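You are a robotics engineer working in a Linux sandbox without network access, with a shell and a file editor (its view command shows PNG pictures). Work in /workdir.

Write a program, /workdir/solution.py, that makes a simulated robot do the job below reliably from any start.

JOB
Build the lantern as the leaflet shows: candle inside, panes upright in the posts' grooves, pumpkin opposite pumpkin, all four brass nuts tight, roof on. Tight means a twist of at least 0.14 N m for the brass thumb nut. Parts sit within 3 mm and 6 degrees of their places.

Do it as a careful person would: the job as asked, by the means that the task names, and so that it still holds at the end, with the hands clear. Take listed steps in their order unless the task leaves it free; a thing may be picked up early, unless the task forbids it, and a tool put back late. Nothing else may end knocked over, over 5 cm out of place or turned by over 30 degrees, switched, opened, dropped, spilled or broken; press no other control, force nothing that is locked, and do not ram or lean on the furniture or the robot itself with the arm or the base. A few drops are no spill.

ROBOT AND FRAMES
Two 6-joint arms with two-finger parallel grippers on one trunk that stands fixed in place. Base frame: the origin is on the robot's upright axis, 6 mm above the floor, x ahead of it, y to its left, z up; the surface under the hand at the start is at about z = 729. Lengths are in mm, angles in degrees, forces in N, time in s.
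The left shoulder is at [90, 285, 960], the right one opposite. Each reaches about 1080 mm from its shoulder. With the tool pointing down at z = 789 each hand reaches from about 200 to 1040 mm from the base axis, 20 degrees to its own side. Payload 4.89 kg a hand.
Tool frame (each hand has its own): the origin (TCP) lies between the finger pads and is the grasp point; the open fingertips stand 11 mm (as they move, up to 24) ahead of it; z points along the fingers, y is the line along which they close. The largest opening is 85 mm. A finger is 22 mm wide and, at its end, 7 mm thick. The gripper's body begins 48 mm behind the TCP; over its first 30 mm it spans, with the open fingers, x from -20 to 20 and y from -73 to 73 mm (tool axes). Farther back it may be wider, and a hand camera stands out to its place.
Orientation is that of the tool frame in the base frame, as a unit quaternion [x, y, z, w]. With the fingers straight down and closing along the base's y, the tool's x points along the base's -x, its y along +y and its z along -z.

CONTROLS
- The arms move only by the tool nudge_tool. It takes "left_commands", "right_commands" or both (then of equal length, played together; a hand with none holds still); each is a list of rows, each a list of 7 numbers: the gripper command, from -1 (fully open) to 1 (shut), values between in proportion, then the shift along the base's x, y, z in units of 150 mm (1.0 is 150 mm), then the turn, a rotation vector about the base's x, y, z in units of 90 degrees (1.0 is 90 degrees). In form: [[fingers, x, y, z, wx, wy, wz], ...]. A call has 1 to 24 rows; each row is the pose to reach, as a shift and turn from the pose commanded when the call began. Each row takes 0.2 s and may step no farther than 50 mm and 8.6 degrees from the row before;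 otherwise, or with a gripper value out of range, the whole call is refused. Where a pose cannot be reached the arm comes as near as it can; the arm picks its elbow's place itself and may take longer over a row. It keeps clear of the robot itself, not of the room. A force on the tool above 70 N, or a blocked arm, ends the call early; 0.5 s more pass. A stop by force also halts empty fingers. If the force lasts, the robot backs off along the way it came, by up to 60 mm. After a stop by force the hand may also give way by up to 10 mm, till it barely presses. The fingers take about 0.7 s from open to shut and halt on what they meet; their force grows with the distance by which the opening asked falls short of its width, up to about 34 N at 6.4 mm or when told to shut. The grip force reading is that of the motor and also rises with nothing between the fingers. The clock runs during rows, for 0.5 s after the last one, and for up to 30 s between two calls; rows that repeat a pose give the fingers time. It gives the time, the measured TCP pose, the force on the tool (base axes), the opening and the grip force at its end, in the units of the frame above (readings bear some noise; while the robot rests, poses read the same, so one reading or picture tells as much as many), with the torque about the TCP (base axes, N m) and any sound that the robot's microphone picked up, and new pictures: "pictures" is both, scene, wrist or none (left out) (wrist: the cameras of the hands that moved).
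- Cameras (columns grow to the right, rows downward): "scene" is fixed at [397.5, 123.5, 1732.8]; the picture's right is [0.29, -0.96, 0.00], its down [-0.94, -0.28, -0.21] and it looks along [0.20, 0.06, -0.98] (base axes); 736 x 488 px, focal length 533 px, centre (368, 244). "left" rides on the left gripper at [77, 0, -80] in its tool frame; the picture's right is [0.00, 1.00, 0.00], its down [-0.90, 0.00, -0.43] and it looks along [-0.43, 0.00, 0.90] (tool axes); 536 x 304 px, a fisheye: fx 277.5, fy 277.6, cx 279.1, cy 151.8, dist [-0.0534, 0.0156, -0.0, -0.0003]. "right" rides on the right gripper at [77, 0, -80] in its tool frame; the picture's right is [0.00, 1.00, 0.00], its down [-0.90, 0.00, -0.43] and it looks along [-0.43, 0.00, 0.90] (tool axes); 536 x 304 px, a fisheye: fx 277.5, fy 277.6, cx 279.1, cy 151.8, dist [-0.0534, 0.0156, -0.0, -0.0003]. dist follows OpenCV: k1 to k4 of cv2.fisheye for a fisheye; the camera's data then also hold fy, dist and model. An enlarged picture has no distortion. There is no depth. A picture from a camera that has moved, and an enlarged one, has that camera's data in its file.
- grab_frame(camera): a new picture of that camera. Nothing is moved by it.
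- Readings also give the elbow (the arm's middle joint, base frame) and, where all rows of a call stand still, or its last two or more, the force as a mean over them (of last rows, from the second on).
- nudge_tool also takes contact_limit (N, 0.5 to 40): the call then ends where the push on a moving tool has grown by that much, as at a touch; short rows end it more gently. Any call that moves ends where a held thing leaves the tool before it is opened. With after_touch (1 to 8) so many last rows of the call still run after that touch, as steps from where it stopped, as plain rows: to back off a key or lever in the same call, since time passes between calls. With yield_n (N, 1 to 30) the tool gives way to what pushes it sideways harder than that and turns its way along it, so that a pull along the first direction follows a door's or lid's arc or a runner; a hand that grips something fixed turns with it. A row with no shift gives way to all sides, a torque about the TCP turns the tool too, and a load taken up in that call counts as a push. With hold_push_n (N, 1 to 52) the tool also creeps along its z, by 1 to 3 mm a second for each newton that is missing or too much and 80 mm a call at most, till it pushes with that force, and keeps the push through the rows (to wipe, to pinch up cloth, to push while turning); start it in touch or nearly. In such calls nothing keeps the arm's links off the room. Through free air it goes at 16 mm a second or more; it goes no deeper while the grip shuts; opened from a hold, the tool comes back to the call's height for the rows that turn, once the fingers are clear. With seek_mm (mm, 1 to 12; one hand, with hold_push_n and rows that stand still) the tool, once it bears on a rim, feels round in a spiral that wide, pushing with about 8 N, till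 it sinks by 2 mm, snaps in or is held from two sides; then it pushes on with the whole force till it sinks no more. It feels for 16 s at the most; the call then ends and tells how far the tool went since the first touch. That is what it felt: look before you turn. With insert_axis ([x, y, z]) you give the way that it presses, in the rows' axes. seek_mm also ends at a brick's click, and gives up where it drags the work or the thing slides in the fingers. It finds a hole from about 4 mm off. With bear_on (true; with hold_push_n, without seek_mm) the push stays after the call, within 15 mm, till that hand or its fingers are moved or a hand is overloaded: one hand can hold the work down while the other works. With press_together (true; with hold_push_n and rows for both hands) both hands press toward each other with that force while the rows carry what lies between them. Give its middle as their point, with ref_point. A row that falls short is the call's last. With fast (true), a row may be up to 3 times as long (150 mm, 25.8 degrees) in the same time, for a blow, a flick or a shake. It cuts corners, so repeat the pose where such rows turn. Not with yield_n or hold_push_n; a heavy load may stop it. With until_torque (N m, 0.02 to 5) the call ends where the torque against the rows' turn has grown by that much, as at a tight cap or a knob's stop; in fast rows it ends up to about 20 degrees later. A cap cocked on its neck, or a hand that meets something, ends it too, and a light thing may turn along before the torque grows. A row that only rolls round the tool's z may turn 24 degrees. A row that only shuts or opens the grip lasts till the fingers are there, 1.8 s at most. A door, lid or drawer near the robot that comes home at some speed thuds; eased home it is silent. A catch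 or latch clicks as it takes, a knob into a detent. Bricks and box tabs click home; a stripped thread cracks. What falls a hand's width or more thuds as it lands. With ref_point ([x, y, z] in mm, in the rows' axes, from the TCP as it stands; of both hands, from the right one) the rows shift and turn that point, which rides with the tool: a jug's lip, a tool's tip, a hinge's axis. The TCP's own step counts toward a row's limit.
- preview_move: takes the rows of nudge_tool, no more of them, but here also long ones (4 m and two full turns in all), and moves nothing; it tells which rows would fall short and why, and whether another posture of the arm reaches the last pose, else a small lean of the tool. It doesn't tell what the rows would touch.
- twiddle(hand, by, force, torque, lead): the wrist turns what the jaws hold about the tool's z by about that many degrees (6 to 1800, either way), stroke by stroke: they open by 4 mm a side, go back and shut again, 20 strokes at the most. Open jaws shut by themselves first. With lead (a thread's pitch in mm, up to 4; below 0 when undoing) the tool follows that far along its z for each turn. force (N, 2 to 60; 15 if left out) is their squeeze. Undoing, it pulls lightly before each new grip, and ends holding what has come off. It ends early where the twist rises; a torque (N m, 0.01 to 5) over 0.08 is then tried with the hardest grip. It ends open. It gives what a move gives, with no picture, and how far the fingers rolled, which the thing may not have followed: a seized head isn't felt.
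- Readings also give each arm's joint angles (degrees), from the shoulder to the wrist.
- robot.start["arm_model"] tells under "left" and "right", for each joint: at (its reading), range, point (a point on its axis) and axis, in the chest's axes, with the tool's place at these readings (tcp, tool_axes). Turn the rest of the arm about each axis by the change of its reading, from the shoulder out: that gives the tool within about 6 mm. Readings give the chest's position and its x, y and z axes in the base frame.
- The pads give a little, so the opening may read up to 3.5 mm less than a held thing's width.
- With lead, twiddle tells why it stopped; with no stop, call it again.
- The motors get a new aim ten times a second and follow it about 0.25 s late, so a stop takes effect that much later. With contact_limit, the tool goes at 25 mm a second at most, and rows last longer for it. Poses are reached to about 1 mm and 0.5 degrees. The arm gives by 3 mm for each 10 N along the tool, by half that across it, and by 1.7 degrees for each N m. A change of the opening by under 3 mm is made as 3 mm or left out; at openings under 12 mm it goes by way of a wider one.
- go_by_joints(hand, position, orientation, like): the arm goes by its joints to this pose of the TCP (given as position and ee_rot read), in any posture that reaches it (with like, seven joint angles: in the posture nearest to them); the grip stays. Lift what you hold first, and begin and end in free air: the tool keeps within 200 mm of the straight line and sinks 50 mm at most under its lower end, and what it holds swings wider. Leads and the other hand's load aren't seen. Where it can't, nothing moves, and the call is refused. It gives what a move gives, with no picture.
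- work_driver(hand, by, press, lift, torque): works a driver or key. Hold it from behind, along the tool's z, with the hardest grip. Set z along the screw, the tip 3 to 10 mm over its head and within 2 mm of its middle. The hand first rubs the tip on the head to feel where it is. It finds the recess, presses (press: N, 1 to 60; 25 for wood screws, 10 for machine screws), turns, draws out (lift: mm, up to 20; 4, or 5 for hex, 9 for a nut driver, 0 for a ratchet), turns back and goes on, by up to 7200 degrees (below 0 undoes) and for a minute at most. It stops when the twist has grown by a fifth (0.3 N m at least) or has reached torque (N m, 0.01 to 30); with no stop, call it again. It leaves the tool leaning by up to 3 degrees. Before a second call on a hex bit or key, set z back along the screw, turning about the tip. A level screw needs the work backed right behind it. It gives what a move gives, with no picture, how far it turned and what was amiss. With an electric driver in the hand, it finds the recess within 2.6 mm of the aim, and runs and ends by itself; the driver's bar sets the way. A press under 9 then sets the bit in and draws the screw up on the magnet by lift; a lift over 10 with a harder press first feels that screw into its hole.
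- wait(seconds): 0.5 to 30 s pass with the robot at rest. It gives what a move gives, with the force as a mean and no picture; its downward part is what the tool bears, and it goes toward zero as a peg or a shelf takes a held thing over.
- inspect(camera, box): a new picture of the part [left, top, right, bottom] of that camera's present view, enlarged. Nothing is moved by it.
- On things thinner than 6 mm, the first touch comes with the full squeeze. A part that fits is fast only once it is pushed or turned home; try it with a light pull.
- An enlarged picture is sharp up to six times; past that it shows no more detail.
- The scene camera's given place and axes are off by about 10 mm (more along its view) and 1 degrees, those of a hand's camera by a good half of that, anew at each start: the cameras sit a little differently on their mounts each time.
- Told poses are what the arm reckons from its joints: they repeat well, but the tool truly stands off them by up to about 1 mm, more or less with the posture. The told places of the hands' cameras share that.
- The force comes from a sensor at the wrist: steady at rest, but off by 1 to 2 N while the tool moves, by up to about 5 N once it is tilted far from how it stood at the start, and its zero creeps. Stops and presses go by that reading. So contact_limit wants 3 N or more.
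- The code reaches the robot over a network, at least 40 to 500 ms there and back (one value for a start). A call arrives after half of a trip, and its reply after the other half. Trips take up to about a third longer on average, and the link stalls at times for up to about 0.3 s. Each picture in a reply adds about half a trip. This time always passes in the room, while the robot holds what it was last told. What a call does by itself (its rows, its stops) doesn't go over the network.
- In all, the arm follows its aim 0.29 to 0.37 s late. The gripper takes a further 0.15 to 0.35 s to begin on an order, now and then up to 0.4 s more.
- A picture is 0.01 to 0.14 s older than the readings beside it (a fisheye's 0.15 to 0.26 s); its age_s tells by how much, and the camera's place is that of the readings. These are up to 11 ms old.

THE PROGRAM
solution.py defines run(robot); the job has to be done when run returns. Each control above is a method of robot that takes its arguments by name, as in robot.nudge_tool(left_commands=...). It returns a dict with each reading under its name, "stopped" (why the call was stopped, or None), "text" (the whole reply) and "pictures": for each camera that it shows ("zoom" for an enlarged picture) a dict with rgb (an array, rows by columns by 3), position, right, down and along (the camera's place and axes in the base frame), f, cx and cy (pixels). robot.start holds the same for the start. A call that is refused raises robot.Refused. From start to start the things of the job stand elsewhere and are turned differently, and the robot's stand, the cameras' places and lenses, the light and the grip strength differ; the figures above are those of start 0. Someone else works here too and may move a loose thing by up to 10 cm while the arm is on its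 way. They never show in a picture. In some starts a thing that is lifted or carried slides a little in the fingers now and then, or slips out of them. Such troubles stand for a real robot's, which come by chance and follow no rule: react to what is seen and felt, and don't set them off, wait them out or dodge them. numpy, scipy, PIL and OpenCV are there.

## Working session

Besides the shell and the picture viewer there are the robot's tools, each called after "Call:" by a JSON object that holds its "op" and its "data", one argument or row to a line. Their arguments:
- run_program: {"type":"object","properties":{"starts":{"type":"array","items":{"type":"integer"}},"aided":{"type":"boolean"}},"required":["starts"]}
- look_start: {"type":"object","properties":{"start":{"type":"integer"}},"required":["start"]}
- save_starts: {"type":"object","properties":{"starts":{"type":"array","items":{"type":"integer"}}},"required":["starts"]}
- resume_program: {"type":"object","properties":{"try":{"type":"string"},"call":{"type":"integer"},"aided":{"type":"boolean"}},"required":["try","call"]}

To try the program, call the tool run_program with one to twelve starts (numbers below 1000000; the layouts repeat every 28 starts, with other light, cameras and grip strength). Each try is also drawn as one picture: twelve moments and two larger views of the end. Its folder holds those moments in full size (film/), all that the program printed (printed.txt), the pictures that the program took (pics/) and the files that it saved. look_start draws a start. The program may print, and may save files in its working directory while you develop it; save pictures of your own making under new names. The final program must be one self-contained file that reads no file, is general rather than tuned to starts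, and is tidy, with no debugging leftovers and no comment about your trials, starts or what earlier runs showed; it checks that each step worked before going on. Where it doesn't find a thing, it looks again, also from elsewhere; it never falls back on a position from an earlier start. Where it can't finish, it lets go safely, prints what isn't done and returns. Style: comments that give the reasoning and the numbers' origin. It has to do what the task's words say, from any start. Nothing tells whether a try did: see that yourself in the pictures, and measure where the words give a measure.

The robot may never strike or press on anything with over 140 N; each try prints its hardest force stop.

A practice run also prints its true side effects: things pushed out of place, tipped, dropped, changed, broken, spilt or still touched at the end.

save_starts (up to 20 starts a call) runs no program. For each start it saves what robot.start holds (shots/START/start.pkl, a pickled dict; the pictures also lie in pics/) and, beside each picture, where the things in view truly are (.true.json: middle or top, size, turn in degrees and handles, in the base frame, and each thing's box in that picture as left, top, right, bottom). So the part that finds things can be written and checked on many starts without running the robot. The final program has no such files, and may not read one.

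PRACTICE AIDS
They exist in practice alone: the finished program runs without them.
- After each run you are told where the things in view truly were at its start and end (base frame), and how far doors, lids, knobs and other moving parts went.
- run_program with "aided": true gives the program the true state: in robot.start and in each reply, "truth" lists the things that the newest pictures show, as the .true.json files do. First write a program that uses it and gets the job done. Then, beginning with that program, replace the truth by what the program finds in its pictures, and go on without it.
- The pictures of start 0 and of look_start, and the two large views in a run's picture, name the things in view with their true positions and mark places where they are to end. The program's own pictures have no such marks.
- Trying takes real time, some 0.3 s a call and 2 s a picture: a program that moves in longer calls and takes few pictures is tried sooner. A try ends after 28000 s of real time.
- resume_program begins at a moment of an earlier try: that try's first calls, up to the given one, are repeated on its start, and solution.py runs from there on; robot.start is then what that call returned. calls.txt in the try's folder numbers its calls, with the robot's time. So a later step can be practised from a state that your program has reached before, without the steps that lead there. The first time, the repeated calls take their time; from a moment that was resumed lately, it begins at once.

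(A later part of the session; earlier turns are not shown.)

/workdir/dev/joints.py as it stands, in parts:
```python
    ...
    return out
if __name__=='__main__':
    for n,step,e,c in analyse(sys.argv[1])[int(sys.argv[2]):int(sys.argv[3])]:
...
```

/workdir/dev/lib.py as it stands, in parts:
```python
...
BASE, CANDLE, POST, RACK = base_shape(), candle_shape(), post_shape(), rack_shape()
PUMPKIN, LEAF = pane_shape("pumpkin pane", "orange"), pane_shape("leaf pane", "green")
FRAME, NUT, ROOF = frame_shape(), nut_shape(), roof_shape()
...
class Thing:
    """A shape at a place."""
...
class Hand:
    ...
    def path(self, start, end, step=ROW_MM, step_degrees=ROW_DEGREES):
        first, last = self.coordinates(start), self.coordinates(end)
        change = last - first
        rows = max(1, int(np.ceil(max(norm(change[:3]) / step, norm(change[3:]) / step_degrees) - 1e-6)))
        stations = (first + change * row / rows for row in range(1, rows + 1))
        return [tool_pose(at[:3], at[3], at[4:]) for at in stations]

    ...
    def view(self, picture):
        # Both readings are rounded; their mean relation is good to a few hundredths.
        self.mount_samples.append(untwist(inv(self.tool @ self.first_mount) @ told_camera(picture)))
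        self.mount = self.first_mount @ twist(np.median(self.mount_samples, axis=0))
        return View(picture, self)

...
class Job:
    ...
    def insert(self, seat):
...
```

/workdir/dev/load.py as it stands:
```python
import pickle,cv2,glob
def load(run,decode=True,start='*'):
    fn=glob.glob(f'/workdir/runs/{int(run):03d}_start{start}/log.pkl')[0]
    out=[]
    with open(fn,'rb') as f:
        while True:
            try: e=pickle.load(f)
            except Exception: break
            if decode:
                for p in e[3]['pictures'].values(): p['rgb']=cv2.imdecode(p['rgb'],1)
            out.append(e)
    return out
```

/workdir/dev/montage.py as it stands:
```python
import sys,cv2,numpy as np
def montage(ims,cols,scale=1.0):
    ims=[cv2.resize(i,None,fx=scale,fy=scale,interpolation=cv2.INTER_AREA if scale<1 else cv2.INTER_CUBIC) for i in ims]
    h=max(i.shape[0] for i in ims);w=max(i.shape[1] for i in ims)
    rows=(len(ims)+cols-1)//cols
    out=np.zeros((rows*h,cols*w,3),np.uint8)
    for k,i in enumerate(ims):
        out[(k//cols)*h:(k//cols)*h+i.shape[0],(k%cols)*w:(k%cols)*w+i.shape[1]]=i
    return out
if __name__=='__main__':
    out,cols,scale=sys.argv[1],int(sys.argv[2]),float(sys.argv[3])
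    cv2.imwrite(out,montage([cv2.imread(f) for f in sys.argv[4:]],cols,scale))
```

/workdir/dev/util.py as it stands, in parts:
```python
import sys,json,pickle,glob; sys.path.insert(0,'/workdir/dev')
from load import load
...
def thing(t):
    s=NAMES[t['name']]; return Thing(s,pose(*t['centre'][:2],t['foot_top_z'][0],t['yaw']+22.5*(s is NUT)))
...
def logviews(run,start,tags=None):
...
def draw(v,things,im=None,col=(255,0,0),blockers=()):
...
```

```bash
cd /workdir; grep -v -e cost -e again -e checkp runs/014_start12/notes.txt | cut -c1-110 | awk '/lowered/{c++; if(c>5 && c%6) next} !/lowered/{c=0} {print}'
```

```text
27 lantern? 0.88 [657.74 219.25 729.00 0.75 -0.12 8.82]
53 calibrated 13 [3.97 -2.14 -0.46 0.03 -0.45 -0.99] [655.28 220.58 728.42 0.00 0.00 9.57]
55 candle? 0.86 0.79 [401.23 16.03 728.26 0.00 -0.02 -2.95]
64   gripped 0.78 37.60 [-0.39 -0.06 -0.21 -0.40 -0.12 0.18]
68   load 0.78 0.30 [0.07 0.04 -0.04 0.04 0.06 -0.00] 37.60
69   lantern 0.88 [-0.03 0.03 0.03]
69   guides
71   load 0.79 0.36 [0.09 -0.01 -0.06 0.09 0.08 0.00] 37.60
76   lowered [0.00 0.00] [0.05 0.50 -0.84 -0.04 0.05 0.10] True
81   lantern 0.90 [0.07 -0.13 -0.04]
82   sits 0.64 [-0.66 0.46 0.53 -0.18 -0.15 0.09] 124.70
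84 post? 0.94 0.78 [508.69 447.37 727.98 0.03 0.03 -26.90]
93   gripped 0.78 20.00 [-0.68 0.04 0.00 -0.00 0.07 0.00]
97   load 0.80 0.68 [-0.37 -0.07 0.45 0.02 0.14 -0.08] 20.00
98   lantern 0.74 [-0.04 0.21 0.14]
98   guides
100   load 0.81 0.75 [-0.37 -0.09 0.47 0.01 0.15 -0.03] 20.00
105   lowered [0.00 0.00] [0.89 -0.18 -0.29 0.21 -0.17 -0.05] True
110   lantern 0.71 [-0.19 -0.26 -0.08]
111   sits 0.92 [1.74 -1.02 -2.03 -0.05 -0.10 0.02] 169.50
113 post? 0.88 0.87 [577.74 467.56 728.47 -0.01 0.06 -105.72]
122   gripped 0.67 20.00 [-0.77 -0.10 0.54 -0.45 1.09 0.43]
126   load 0.82 1.94 [1.60 -0.03 -1.23 0.06 -0.90 -0.18] 20.00
127   lantern 0.71 [0.23 0.03 -0.01]
127   guides
129   load 0.85 0.11 [-0.00 -0.00 0.02 -0.00 -0.00 -0.07] 20.00
131   lowered [0.00 0.00] [0.07 -0.07 0.21 0.13 0.14 0.13] True
136   lantern 0.63 [-0.11 -0.03 0.07]
137   sits 0.74 [0.28 -0.18 -0.56 -0.24 0.05 90.61] 210.20
139 post? 0.89 0.83 [531.92 368.18 728.40 -0.01 0.08 -113.03]
148   gripped 0.74 20.00 [-1.39 0.03 1.07 -0.01 0.48 -0.20]
152   load 0.78 0.67 [0.23 -0.08 -0.20 -0.05 -0.18 0.06] 20.00
153   lantern 0.65 [0.24 -0.01 0.23]
153   guides
155   load 0.77 0.81 [0.33 -0.11 -0.30 -0.06 -0.18 0.08] 20.00
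158   lowered [0.00 0.00] [0.83 0.21 2.44 0.07 -0.12 -0.04] True
164   lowered [0.55 0.00] [-0.26 -0.14 -0.66 0.00 -0.03 -0.04] True
169   lantern 0.64 [0.52 0.45 0.34]
170   sits 0.77 [-1.08 0.44 -0.40 -0.23 0.16 -90.67] 261.60
172 post? 0.82 0.97 [823.69 477.10 728.37 0.03 -0.05 168.22]
181   gripped 0.48 20.00 [-0.31 -0.27 -0.02 0.14 0.10 -0.60]
185   load 0.91 3.07 [0.21 0.05 -0.12 -0.32 -1.52 0.12] 20.00
186   lantern 0.69 [-0.41 0.26 -0.29]
186   guides
188   load 0.89 0.10 [-0.07 0.01 0.06 0.02 0.03 0.02] 20.00
193   lowered [0.00 0.00] [-0.14 -0.35 109.64 -0.24 0.18 0.29] True
199   lowered [0.55 0.00] [-0.20 -0.18 109.44 0.30 -0.21 -0.30] True
205   lowered [0.00 0.55] [1.02 -0.19 109.64 0.30 -0.21 0.17] True
211   lowered [-0.55 0.00] [0.23 -0.24 109.74 -0.14 0.06 0.28] True
217   lowered [-0.00 -0.55] [-0.85 0.34 109.54 -0.13 0.17 0.29] True
223   lowered [0.00 0.00] [-0.13 -0.14 109.64 0.08 -0.07 -0.18] True
259   lowered [-0.71 -0.71] [-0.68 1.61 109.94 -0.03 0.05 -0.07] True
294   lowered [1.47 1.40] [1.15 -1.34 95.44 0.21 0.14 0.29] True
330   lowered [1.47 -0.25] [-1.00 -1.93 2.34 0.01 0.40 -0.41] True
366   lowered [0.47 0.30] [0.60 -0.21 2.14 0.20 0.02 0.28] True
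398   lowered [2.32 1.77] [1.59 -2.17 2.34 0.09 0.04 0.06] True
420   lantern 0.61 [-1.58 -0.29 1.16]
421   sits 0.89 [-0.18 -0.92 -1.26 -0.19 0.02 -1.56] 590.50
423 pumpkin pane? 0.98 0.76 [673.86 375.64 734.33 -0.00 -0.00 100.33]
432   gripped 0.72 4.00 [-0.32 -0.14 0.45 -0.11 -0.23 -0.11]
436   load 0.76 1.67 [0.16 0.03 0.34 0.05 -0.62 -0.12] 4.00
437   lantern 0.68 [-0.01 0.40 0.00]
437   guides [0.06 0.03] [-0.42 0.03]
439   load 0.84 2.16 [-0.63 -0.06 0.68 -0.01 -0.53 -0.13] 4.00
444   lowered [0.00 0.00] [0.28 -0.52 84.76 -0.30 0.14 -0.09] True
450   lowered [0.55 0.00] [-0.92 -0.62 -1.23 -0.30 0.26 0.38] True
455   lantern 0.66 [-0.60 -0.41 -0.09]
456   sits 0.96 [0.01 -0.41 -5.80 -0.87 -0.01 0.21] 643.70
458 pumpkin pane? 0.98 0.76 [630.37 367.59 734.39 0.00 -0.00 100.33]
467   gripped 0.59 4.00 [-3.46 -0.03 -0.12 -0.06 -0.05 0.31]
471   load 0.75 5.83 [-0.49 0.02 -0.01 0.15 -2.06 -0.15] 4.00
472   lantern 0.56 [0.08 0.30 -0.10]
472   guides [0.50 -0.30] [-0.02 -0.21]
474   load 0.74 2.01 [0.47 0.05 -0.33 -0.03 0.49 0.06] 4.00
479   lowered [0.00 0.00] [-0.18 -0.12 0.80 -0.08 0.13 0.00] True
484   lantern 0.59 [0.27 0.43 -0.35]
485   sits 0.97 [-0.10 0.47 -0.71 -0.10 0.13 0.15] 689.00
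487 leaf pane? 0.98 0.83 [586.75 359.94 734.31 -0.01 0.01 100.07]
496   gripped 0.70 4.00 [-0.34 -0.12 -0.19 0.07 -0.05 -0.02]
500   load 0.86 18.81 [5.67 0.63 -4.57 0.88 -8.16 -0.04] 4.00
501   lantern 0.52 [0.06 -0.32 -0.26]
501   guides [-0.27 -0.02] [0.04 0.47]
503   load 0.87 25.60 [-0.24 0.29 -8.55 0.07 2.59 -0.28] 4.00
508   lowered [0.00 0.00] [-2.53 -0.52 90.63 -0.10 0.67 0.11] True
514   lowered [0.55 0.00] [-0.24 -1.08 90.86 -0.06 0.09 -0.12] True
520   lowered [0.00 0.55] [0.70 -0.41 90.77 -0.24 -0.06 -0.13] True
523   lowered [-0.55 0.00] [-0.22 0.22 90.86 0.09 0.08 0.05] True
527   lowered [-0.00 -0.55] [-0.41 -0.21 90.68 -0.10 -0.23 0.04] True
533   lowered [0.00 0.00] [0.26 -0.43 90.68 -0.10 -0.23 0.04] True
569   lowered [-0.71 -0.71] [-0.16 0.68 90.69 -0.12 -0.39 0.29] True
603   lowered [0.00 1.70] [1.45 -0.48 91.07 0.24 -0.10 0.06] True
637   lowered [-0.00 -1.70] [-1.64 0.10 90.56 -0.21 0.11 -0.22] True
!! leaf pane: the leaf pane catches 90 mm over its seat
```

```bash
cd /workdir && cat > dev/show.py <<'E'
"""show.py run start scale cols calls... : pictures with the logged fits"""
import sys,os; sys.path.insert(0,'/workdir/dev')
from util import *
SH={s.name:s for s in (BASE,POST,PUMPKIN,LEAF,CANDLE,FRAME,ROOF,NUT,RACK)}; SH['lantern']=BASE
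def fits(run,start):
    fn=glob.glob(f'/workdir/runs/{int(run):03d}_start{start}/fits.pkl'); out=[]
    if fn:
        with open(fn[0],'rb') as f:
            while f.peek(1): out.append(pickle.load(f))
    return out
if __name__=='__main__':
    run,start,scale,cols=sys.argv[1:5]; V={v.n:v for v in logviews(run,start)}; F={f[0]:f for f in fits(run,start)}; ims=[]
    for a in sys.argv[5:]:
        n=abs(int(a)); v=V[n]; im=v.picture['rgb'][...,::-1].copy()
        if n in F and int(a)>0:
            _,name,before,place,q,err=F[n]; v.hand.mount_error=err; im=draw(v,[Thing(SH[name],place)])
        cv2.putText(im,str(n),(5,25),0,.8,(0,0,255),2); ims.append(im)
    cv2.imwrite('/workdir/tmp/m1.png',montage(ims,int(cols),float(scale)))
E
cat >> dev/hooks.py <<'E'
_recognise=recognise
def recognise(view,thing,*a,**k):
    q,p=_recognise(view,thing,*a,**k)
    with open('fits.pkl','ab') as f: _pickle.dump((view.hand.robot.n,thing.shape.name,thing.place,p,q,view.hand.mount_error),f)
    return q,p
E
python3 dev/show.py 14 12 .8 4 111 137 181 188 467 496 500 503
```

```text
(no output)
```

View /workdir/tmp/m1.png

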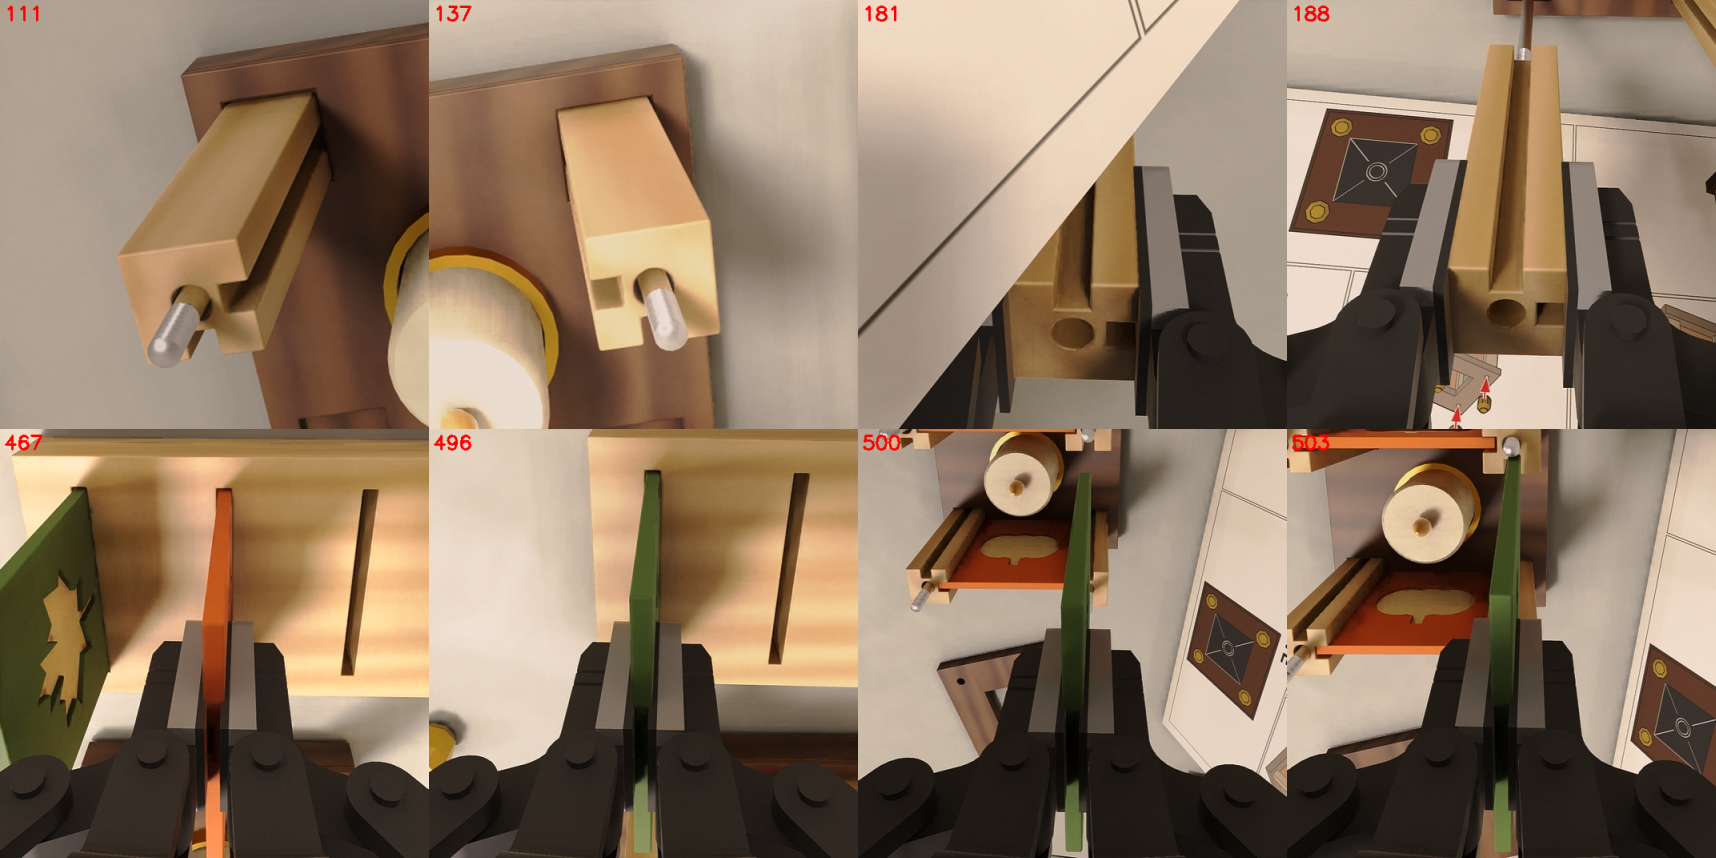

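```bash
cd /workdir && ls && wc -l src/* dev/*
```

```text
__pycache__
dev
pics
runs
shots
solution.py
src
start0
tmp
    23 src/00_head.py
   347 src/10_geometry.py
   167 src/20_view.py
   166 src/25_fit.py
   162 src/30_arm.py
    68 src/35_kit.py
   498 src/40_job.py
     3 dev/build.sh
    42 dev/hooks.py
    29 dev/joints.py
  1431 dev/lib.py
    12 dev/load.py
    61 dev/measure.py
    38 dev/mini.py
    12 dev/montage.py
    63 dev/proto.py
    19 dev/rec.py
    18 dev/show.py
     8 dev/sub.py
    40 dev/util.py
  3207 total
```

```bash
cd /workdir && cat src/00_head.py src/10_geometry.py
```

```text
"""Builds the harvest lantern in the leaflet's order: candle, posts, pumpkin panes,
leaf panes, frame, nuts, roof.

Parts are found by colour in a sweep of wide pictures and then measured by fitting
their edges to enlarged ones. The fits have about 0.7 mm of play a side, so the
hand's camera is first calibrated on the lantern's base, and both the lantern and
the part in the fingers are measured anew before each part goes in. Lengths are in
mm, angles in degrees; poses are 4 x 4 matrices in the base frame.
"""
import functools
import itertools

import cv2
import numpy as np
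from scipy import ndimage, optimize
from scipy.spatial import ConvexHull
from scipy.spatial.transform import Rotation


class Setback(Exception):
    """A step did not work; its text tells what was seen or felt."""


# ---------------------------------------------------------------- poses

inv = np.linalg.inv
norm = np.linalg.norm
UP = np.array([0.0, 0.0, 1.0])


def twist(motion):
    """The pose for a shift (first three numbers) and a rotation vector (last three)."""
    result = np.eye(4)
    result[:3, :3] = Rotation.from_rotvec(motion[3:], degrees=True).as_matrix()
    result[:3, 3] = motion[:3]
    return result


def untwist(place):
    return np.r_[place[:3, 3], Rotation.from_matrix(place[:3, :3]).as_rotvec(degrees=True)]


def pose(x=0.0, y=0.0, z=0.0, yaw=0.0):
    return twist([x, y, z, 0, 0, yaw])


def turn(x=0.0, y=0.0, z=0.0):
    return twist([0, 0, 0, x, y, z])


def raised(place, height):
    return pose(z=height) @ place


def apply(place, points):
    return np.asarray(points) @ place[:3, :3].T + place[:3, 3]


def yaw_of(place):
    return np.degrees(np.arctan2(place[1, 0], place[0, 0]))


def tilt_of(place):
    return np.degrees(np.arccos(np.clip(place[2, 2], -1, 1)))


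def wrap(angle, period=360.0):
    return (angle + period / 2) % period - period / 2


QUARTERS = [turn(z=90 * k) for k in range(4)]


# ---------------------------------------------------------------- shapes

def rectangle(width, depth=None, middle=(0, 0)):
    half = np.array([width, width if depth is None else depth]) / 2
    return half * [[1, 1], [-1, 1], [-1, -1], [1, -1]] + middle


def polygon(radius, corners, middle=(0, 0)):
    angles = np.arange(corners) * 2 * np.pi / corners
    return radius * np.c_[np.cos(angles), np.sin(angles)] + middle


def at_height(outline, z):
    return np.c_[outline, np.full(len(outline), float(z))]


class Solid:
    """A convex body; it hides edges from a camera and stands in the hand's way."""

    def __init__(self, corners):
        hull = ConvexHull(corners)
        self.corners = hull.points[hull.vertices]
        self.triangles = hull.points[hull.simplices]
        self.planes = np.unique(hull.equations.round(5), axis=0)

    def heights(self, points):
        return points @ self.planes[:, :3].T + self.planes[:, 3]

    def distance(self, points):
        return self.heights(points).max(axis=-1)

    def hides(self, points, eye):
        # The body is shrunk by 0.1 mm, so that it does not hide its own near edges.
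        start, end = self.heights(points) + 0.1, self.heights(eye) + 0.1
        crossing = start / np.where(start == end, 1e-9, start - end)
        enters = np.where(start > 0, np.where(end > 0, 2.0, crossing), 0.0).max(axis=1)
        leaves = np.where((start <= 0) & (end > 0), crossing, 1.0).min(axis=1)
        return enters < leaves

    def skin(self, spacing):
        """Points all over the surface, about that far apart."""
        points = []
        for triangle in self.triangles:
            n = int(norm(triangle - np.roll(triangle, 1, axis=0), axis=1).max() / spacing) + 1
            shares = [(i, j, n - i - j) for i in range(n + 1) for j in range(n + 1 - i)]
            points.append(np.array(shares) @ triangle / n)
        points = np.vstack(points)
        _, keep = np.unique((points / spacing).round(), axis=0, return_index=True)
        return np.vstack([self.corners, points[keep]])


class Shape:
    """A part's bodies and visible edges. Its origin is the middle of its foot.

    period is the least turn about its upright axis that leaves it looking the same
    (0 for a round part), spacing the distance between the points of an edge.
    """

    def __init__(self, name, colour=None, period=360, spacing=4.0):
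        self.name, self.colour, self.period, self.spacing = name, colour, period, spacing
        self.solids, self.cylinders = [], []
        self.lookalikes = []  # turns after which only details tell the difference
        self.points, self.tangents = np.zeros((0, 3)), np.zeros((0, 3))

    def add_edge(self, points, tangents):
        self.points = np.vstack([self.points, points])
        self.tangents = np.vstack([self.tangents, tangents])

    def line(self, start, end):
        length = norm(end - start)
        count = max(1, round(length / self.spacing))
        shares = 0.08 + 0.84 * (np.arange(count)[:, None] + 0.5) / count  # corners blur
        self.add_edge(start + shares * (end - start), np.tile((end - start) / length, (count, 1)))

    def loop(self, outline, z):
        corners = at_height(outline, z)
        for start, end in zip(corners, np.roll(corners, -1, axis=0)):
            self.line(start, end)

    def circle(self, radius, z, middle=(0, 0)):
        spokes = polygon(1.0, max(12, round(2 * np.pi * radius / self.spacing)))
        self.add_edge(at_height(radius * spokes + middle, z), at_height(spokes[:, ::-1] * [-1, 1], 0))

    def body(self, *levels):
        self.solids.append(Solid(np.vstack([at_height(*level) for level in levels])))

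    def faceted(self, *levels, solid=True):
        """A body with flat faces between outlines, each given as (outline, height)."""
        for level in levels:
            self.loop(*level)
        for lower, upper in zip(levels, levels[1:]):
            for start, end in zip(at_height(*lower), at_height(*upper)):
                self.line(start, end)
        if solid:
            self.body(*levels)

    def cylinder(self, radius, foot, top, middle=(0, 0)):
        self.cylinders.append((np.array(middle, float), radius, foot, top))
        self.body((polygon(radius, 16, middle), foot), (polygon(radius, 16, middle), top))

    def include(self, shape, seat):
        """Adds another shape that stands upright on that seat."""
        self.add_edge(apply(seat, shape.points[::2]), shape.tangents[::2] @ seat[:3, :3].T)
        self.solids += [Solid(apply(seat, solid.corners)) for solid in shape.solids]
        self.cylinders += [(apply(seat, [*middle, 0])[:2], radius, foot + seat[2, 3], top + seat[2, 3])
                           for middle, radius, foot, top in shape.cylinders]

    def edges(self, eye):
        """Edge points and their directions; a cylinder's outline depends on the eye."""
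        points, tangents = [self.points], [self.tangents]
        for middle, radius, foot, top in self.cylinders:
            toward = eye[:2] - middle
            if norm(toward) < 1.5 * radius:
                continue
            heights = np.linspace(foot, top, max(4, round((top - foot) / self.spacing)) + 2)[1:-1]
            for side in (-1, 1):
                angle = np.arctan2(toward[1], toward[0]) + side * np.arccos(radius / norm(toward))
                limb = middle + radius * np.array([np.cos(angle), np.sin(angle)])
                points.append(np.c_[np.tile(limb, (len(heights), 1)), heights])
                tangents.append(np.tile(UP, (len(heights), 1)))
        return np.vstack(points), np.vstack(tangents)

    def corners(self):
        return np.vstack([solid.corners for solid in self.solids])

    def skin(self):
        return np.vstack([solid.skin(5.0) for solid in self.solids])

    def middle(self):
        return UP * self.corners[:, 2].max() / 2


# The kit's sizes, triangulated from enlarged pictures of its parts.
RODS = rectangle(80.0)
DECK = 18.0          # top of the base's board
RING_TOP = 24.0      # rim of the candle's ring
ROD_TOP = 124.0
SOCKET_FLOOR = 15.0  # the posts stand in square sockets, 21.6 wide
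POST_HEIGHT = 89.5
PANE_WIDTH, PANE_THICKNESS, PANE_HEIGHT = 68.5, 4.0, 86.0
FRAME_WIDTH, FRAME_WINDOW, FRAME_HEIGHT = 110.0, 51.0, 10.0
POST_TOP = SOCKET_FLOOR + POST_HEIGHT
FRAME_TOP = POST_TOP + FRAME_HEIGHT
SPIGOT = 6.0         # the roof's plug, which goes into the frame's window
RACK_FLOOR, RACK_TOP = 6.0, 21.5
RACK_SLOTS = (-66.0, -22.0, 22.0, 66.0)


def base_shape():
    shape = Shape("base", "walnut", 90, 5.0)
    shape.faceted((rectangle(115.8), 2.0), (rectangle(115.8), DECK - 0.3))
    for rod in RODS:
        shape.loop(rectangle(21.7, middle=rod), DECK)
        shape.cylinder(2.35, DECK, ROD_TOP, rod)
    shape.circle(19.7, RING_TOP)
    shape.circle(23.0, RING_TOP)
    return shape


def candle_shape():
    shape = Shape("candle", "cream", 0, 2.5)
    shape.cylinder(19.0, 0.0, 43.0)
    shape.circle(19.0, 0.0)
    shape.circle(17.6, 45.0)
    shape.cylinder(3.9, 49.5, 52.0)  # the flame's belly
    shape.body((polygon(2.0, 8), 45.0), (polygon(3.8, 8), 51.0), (polygon(0.5, 8), 61.0))
    return shape


def post_shape():
    """The grooves, 5.4 wide and 5 deep, open toward its x and y."""
    shape = Shape("post", "pine", 360, 1.6)
    outline = np.array([[10, -10], [10, -2.7], [5, -2.7], [5, 2.7], [10, 2.7], [10, 10],
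                        [2.7, 10], [2.7, 5], [-2.7, 5], [-2.7, 10], [-10, 10], [-10, -10]])
    for z in (0.0, POST_HEIGHT):
        shape.loop(outline, z)
        shape.circle(3.2, z)
    shape.spacing = 8.0  # the long edges must not outvote the end, which shows the grooves
    for foot, top in zip(at_height(outline, 0.0), at_height(outline, POST_HEIGHT)):
        shape.line(foot, top)
    shape.body((outline, 0.0), (outline, POST_HEIGHT))
    shape.lookalikes = QUARTERS[1:]
    return shape


def pane_shape(name, colour):
    shape = Shape(name, colour, 180, 2.0)
    outline = rectangle(PANE_WIDTH, PANE_THICKNESS)
    shape.faceted((outline, 0.0), (outline, PANE_HEIGHT))
    return shape


def rack_shape():
    shape = Shape("rack", "pine", 180, 5.0)
    shape.faceted((rectangle(90, 170), 0.0), (rectangle(90, 170), RACK_TOP))
    return shape


def frame_shape():
    shape = Shape("frame", "walnut", 90, 4.0)
    for width in (FRAME_WIDTH, FRAME_WINDOW):
        shape.faceted((rectangle(width), 0.0), (rectangle(width), FRAME_HEIGHT), solid=False)
    bar = rectangle(FRAME_WIDTH, (FRAME_WIDTH - FRAME_WINDOW) / 2, (0, (FRAME_WIDTH + FRAME_WINDOW) / 4))
    for outline in (bar, -bar, bar[:, ::-1], -bar[:, ::-1]):
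        shape.body((outline, 0.0), (outline, FRAME_HEIGHT))
    for rod in RODS:
        shape.circle(3.2, FRAME_HEIGHT, rod)
    return shape


def nut_shape():
    """Eight-sided, 18.5 across the flats, which face its x and y."""
    shape = Shape("nut", "brass", 45, 1.5)
    octagon = polygon(1.0, 16)[1::2]
    shape.faceted(*[(radius * octagon, z) for radius, z in ((7.5, 0), (10, 4), (10, 14), (6, 19))])
    shape.circle(2.6, 0.0)
    return shape


def roof_shape():
    shape = Shape("roof", "black", 90, 3.0)
    shape.faceted((rectangle(49.7), 0.0), (rectangle(49.7), SPIGOT))
    shape.faceted((rectangle(60), SPIGOT), (rectangle(60), 9.0), (rectangle(18), 22.0))
    shape.cylinder(8.5, 29.0, 38.0)
    shape.circle(6.0, 41.0)
    shape.body((polygon(5.0, 8), 22.0), (polygon(5.9, 8), 41.0))
    return shape


BASE, CANDLE, POST, RACK = base_shape(), candle_shape(), post_shape(), rack_shape()
PUMPKIN, LEAF = pane_shape("pumpkin pane", "orange"), pane_shape("leaf pane", "green")
FRAME, NUT, ROOF = frame_shape(), nut_shape(), roof_shape()
PANES = (PUMPKIN, LEAF)


def fingertip(opening):
    """How far the tips stand ahead of the TCP: 11 open, 24 shut, on links of 57 mm."""
    return np.sqrt(57.15 ** 2 - (opening / 2 - 5.5) ** 2) - 32.5


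@functools.lru_cache(maxsize=None)
def gripper_shape(opening):
    """The hand in its tool frame, as measured in pictures from the other hand."""
    shape = Shape("hand")
    tip, inner = fingertip(opening), opening / 2

    def slab(half_width, profile):
        shape.solids.append(Solid([(x, y, z) for x in (-half_width, half_width) for y, z in profile]))

    for side in (-1, 1):
        slab(11, rectangle(7.5, 37.5, (side * (inner + 3.75), tip - 18.75)))  # pad
        slab(8, rectangle(6, 32, (side * (inner + 10.5), tip - 22)))          # its back
        linkage = [(inner, tip - 37), (inner + 14, tip - 34), (inner + 31, tip - 43),
                   (max(inner + 31, 64), -70), (62, -90), (6, -72)]
        slab(18, np.array(linkage) * [side, 1])
    shape.body((rectangle(40, 50), -48), (rectangle(40, 80), -75), (rectangle(40, 80), -92))
    shape.body((polygon(40, 12), -90), (polygon(40, 12), -200))
    shape.body((rectangle(40, 36, (79, 0)), -76), (rectangle(66, 36, (66, 0)), -115))   # camera
    shape.body((rectangle(26, 40, (-42, 0)), -76), (rectangle(26, 40, (-42, 0)), -115))  # its plug
    return shape


class Thing:
    """A shape at a place."""

    def __init__(self, shape, place):
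        self.shape, self.place = shape, place

    @property
    def middle(self):
        return apply(self.place, self.shape.middle)

    @property
    def corners(self):
        return apply(self.place, self.shape.corners)

    @property
    def skin(self):
        return apply(self.place, self.shape.skin)

    def distance(self, points):
        local = apply(inv(self.place), points)
        return np.min([solid.distance(local) for solid in self.shape.solids], axis=0)

    def hides(self, points, eye):
        to_local = inv(self.place)
        points, eye = apply(to_local, points), apply(to_local, eye)
        hidden = np.zeros(len(points), bool)
        for solid in self.shape.solids:
            if solid.distance(eye) > 15:  # nearer than that is only the camera's own housing
                hidden |= solid.hides(points, eye)
        return hidden
```

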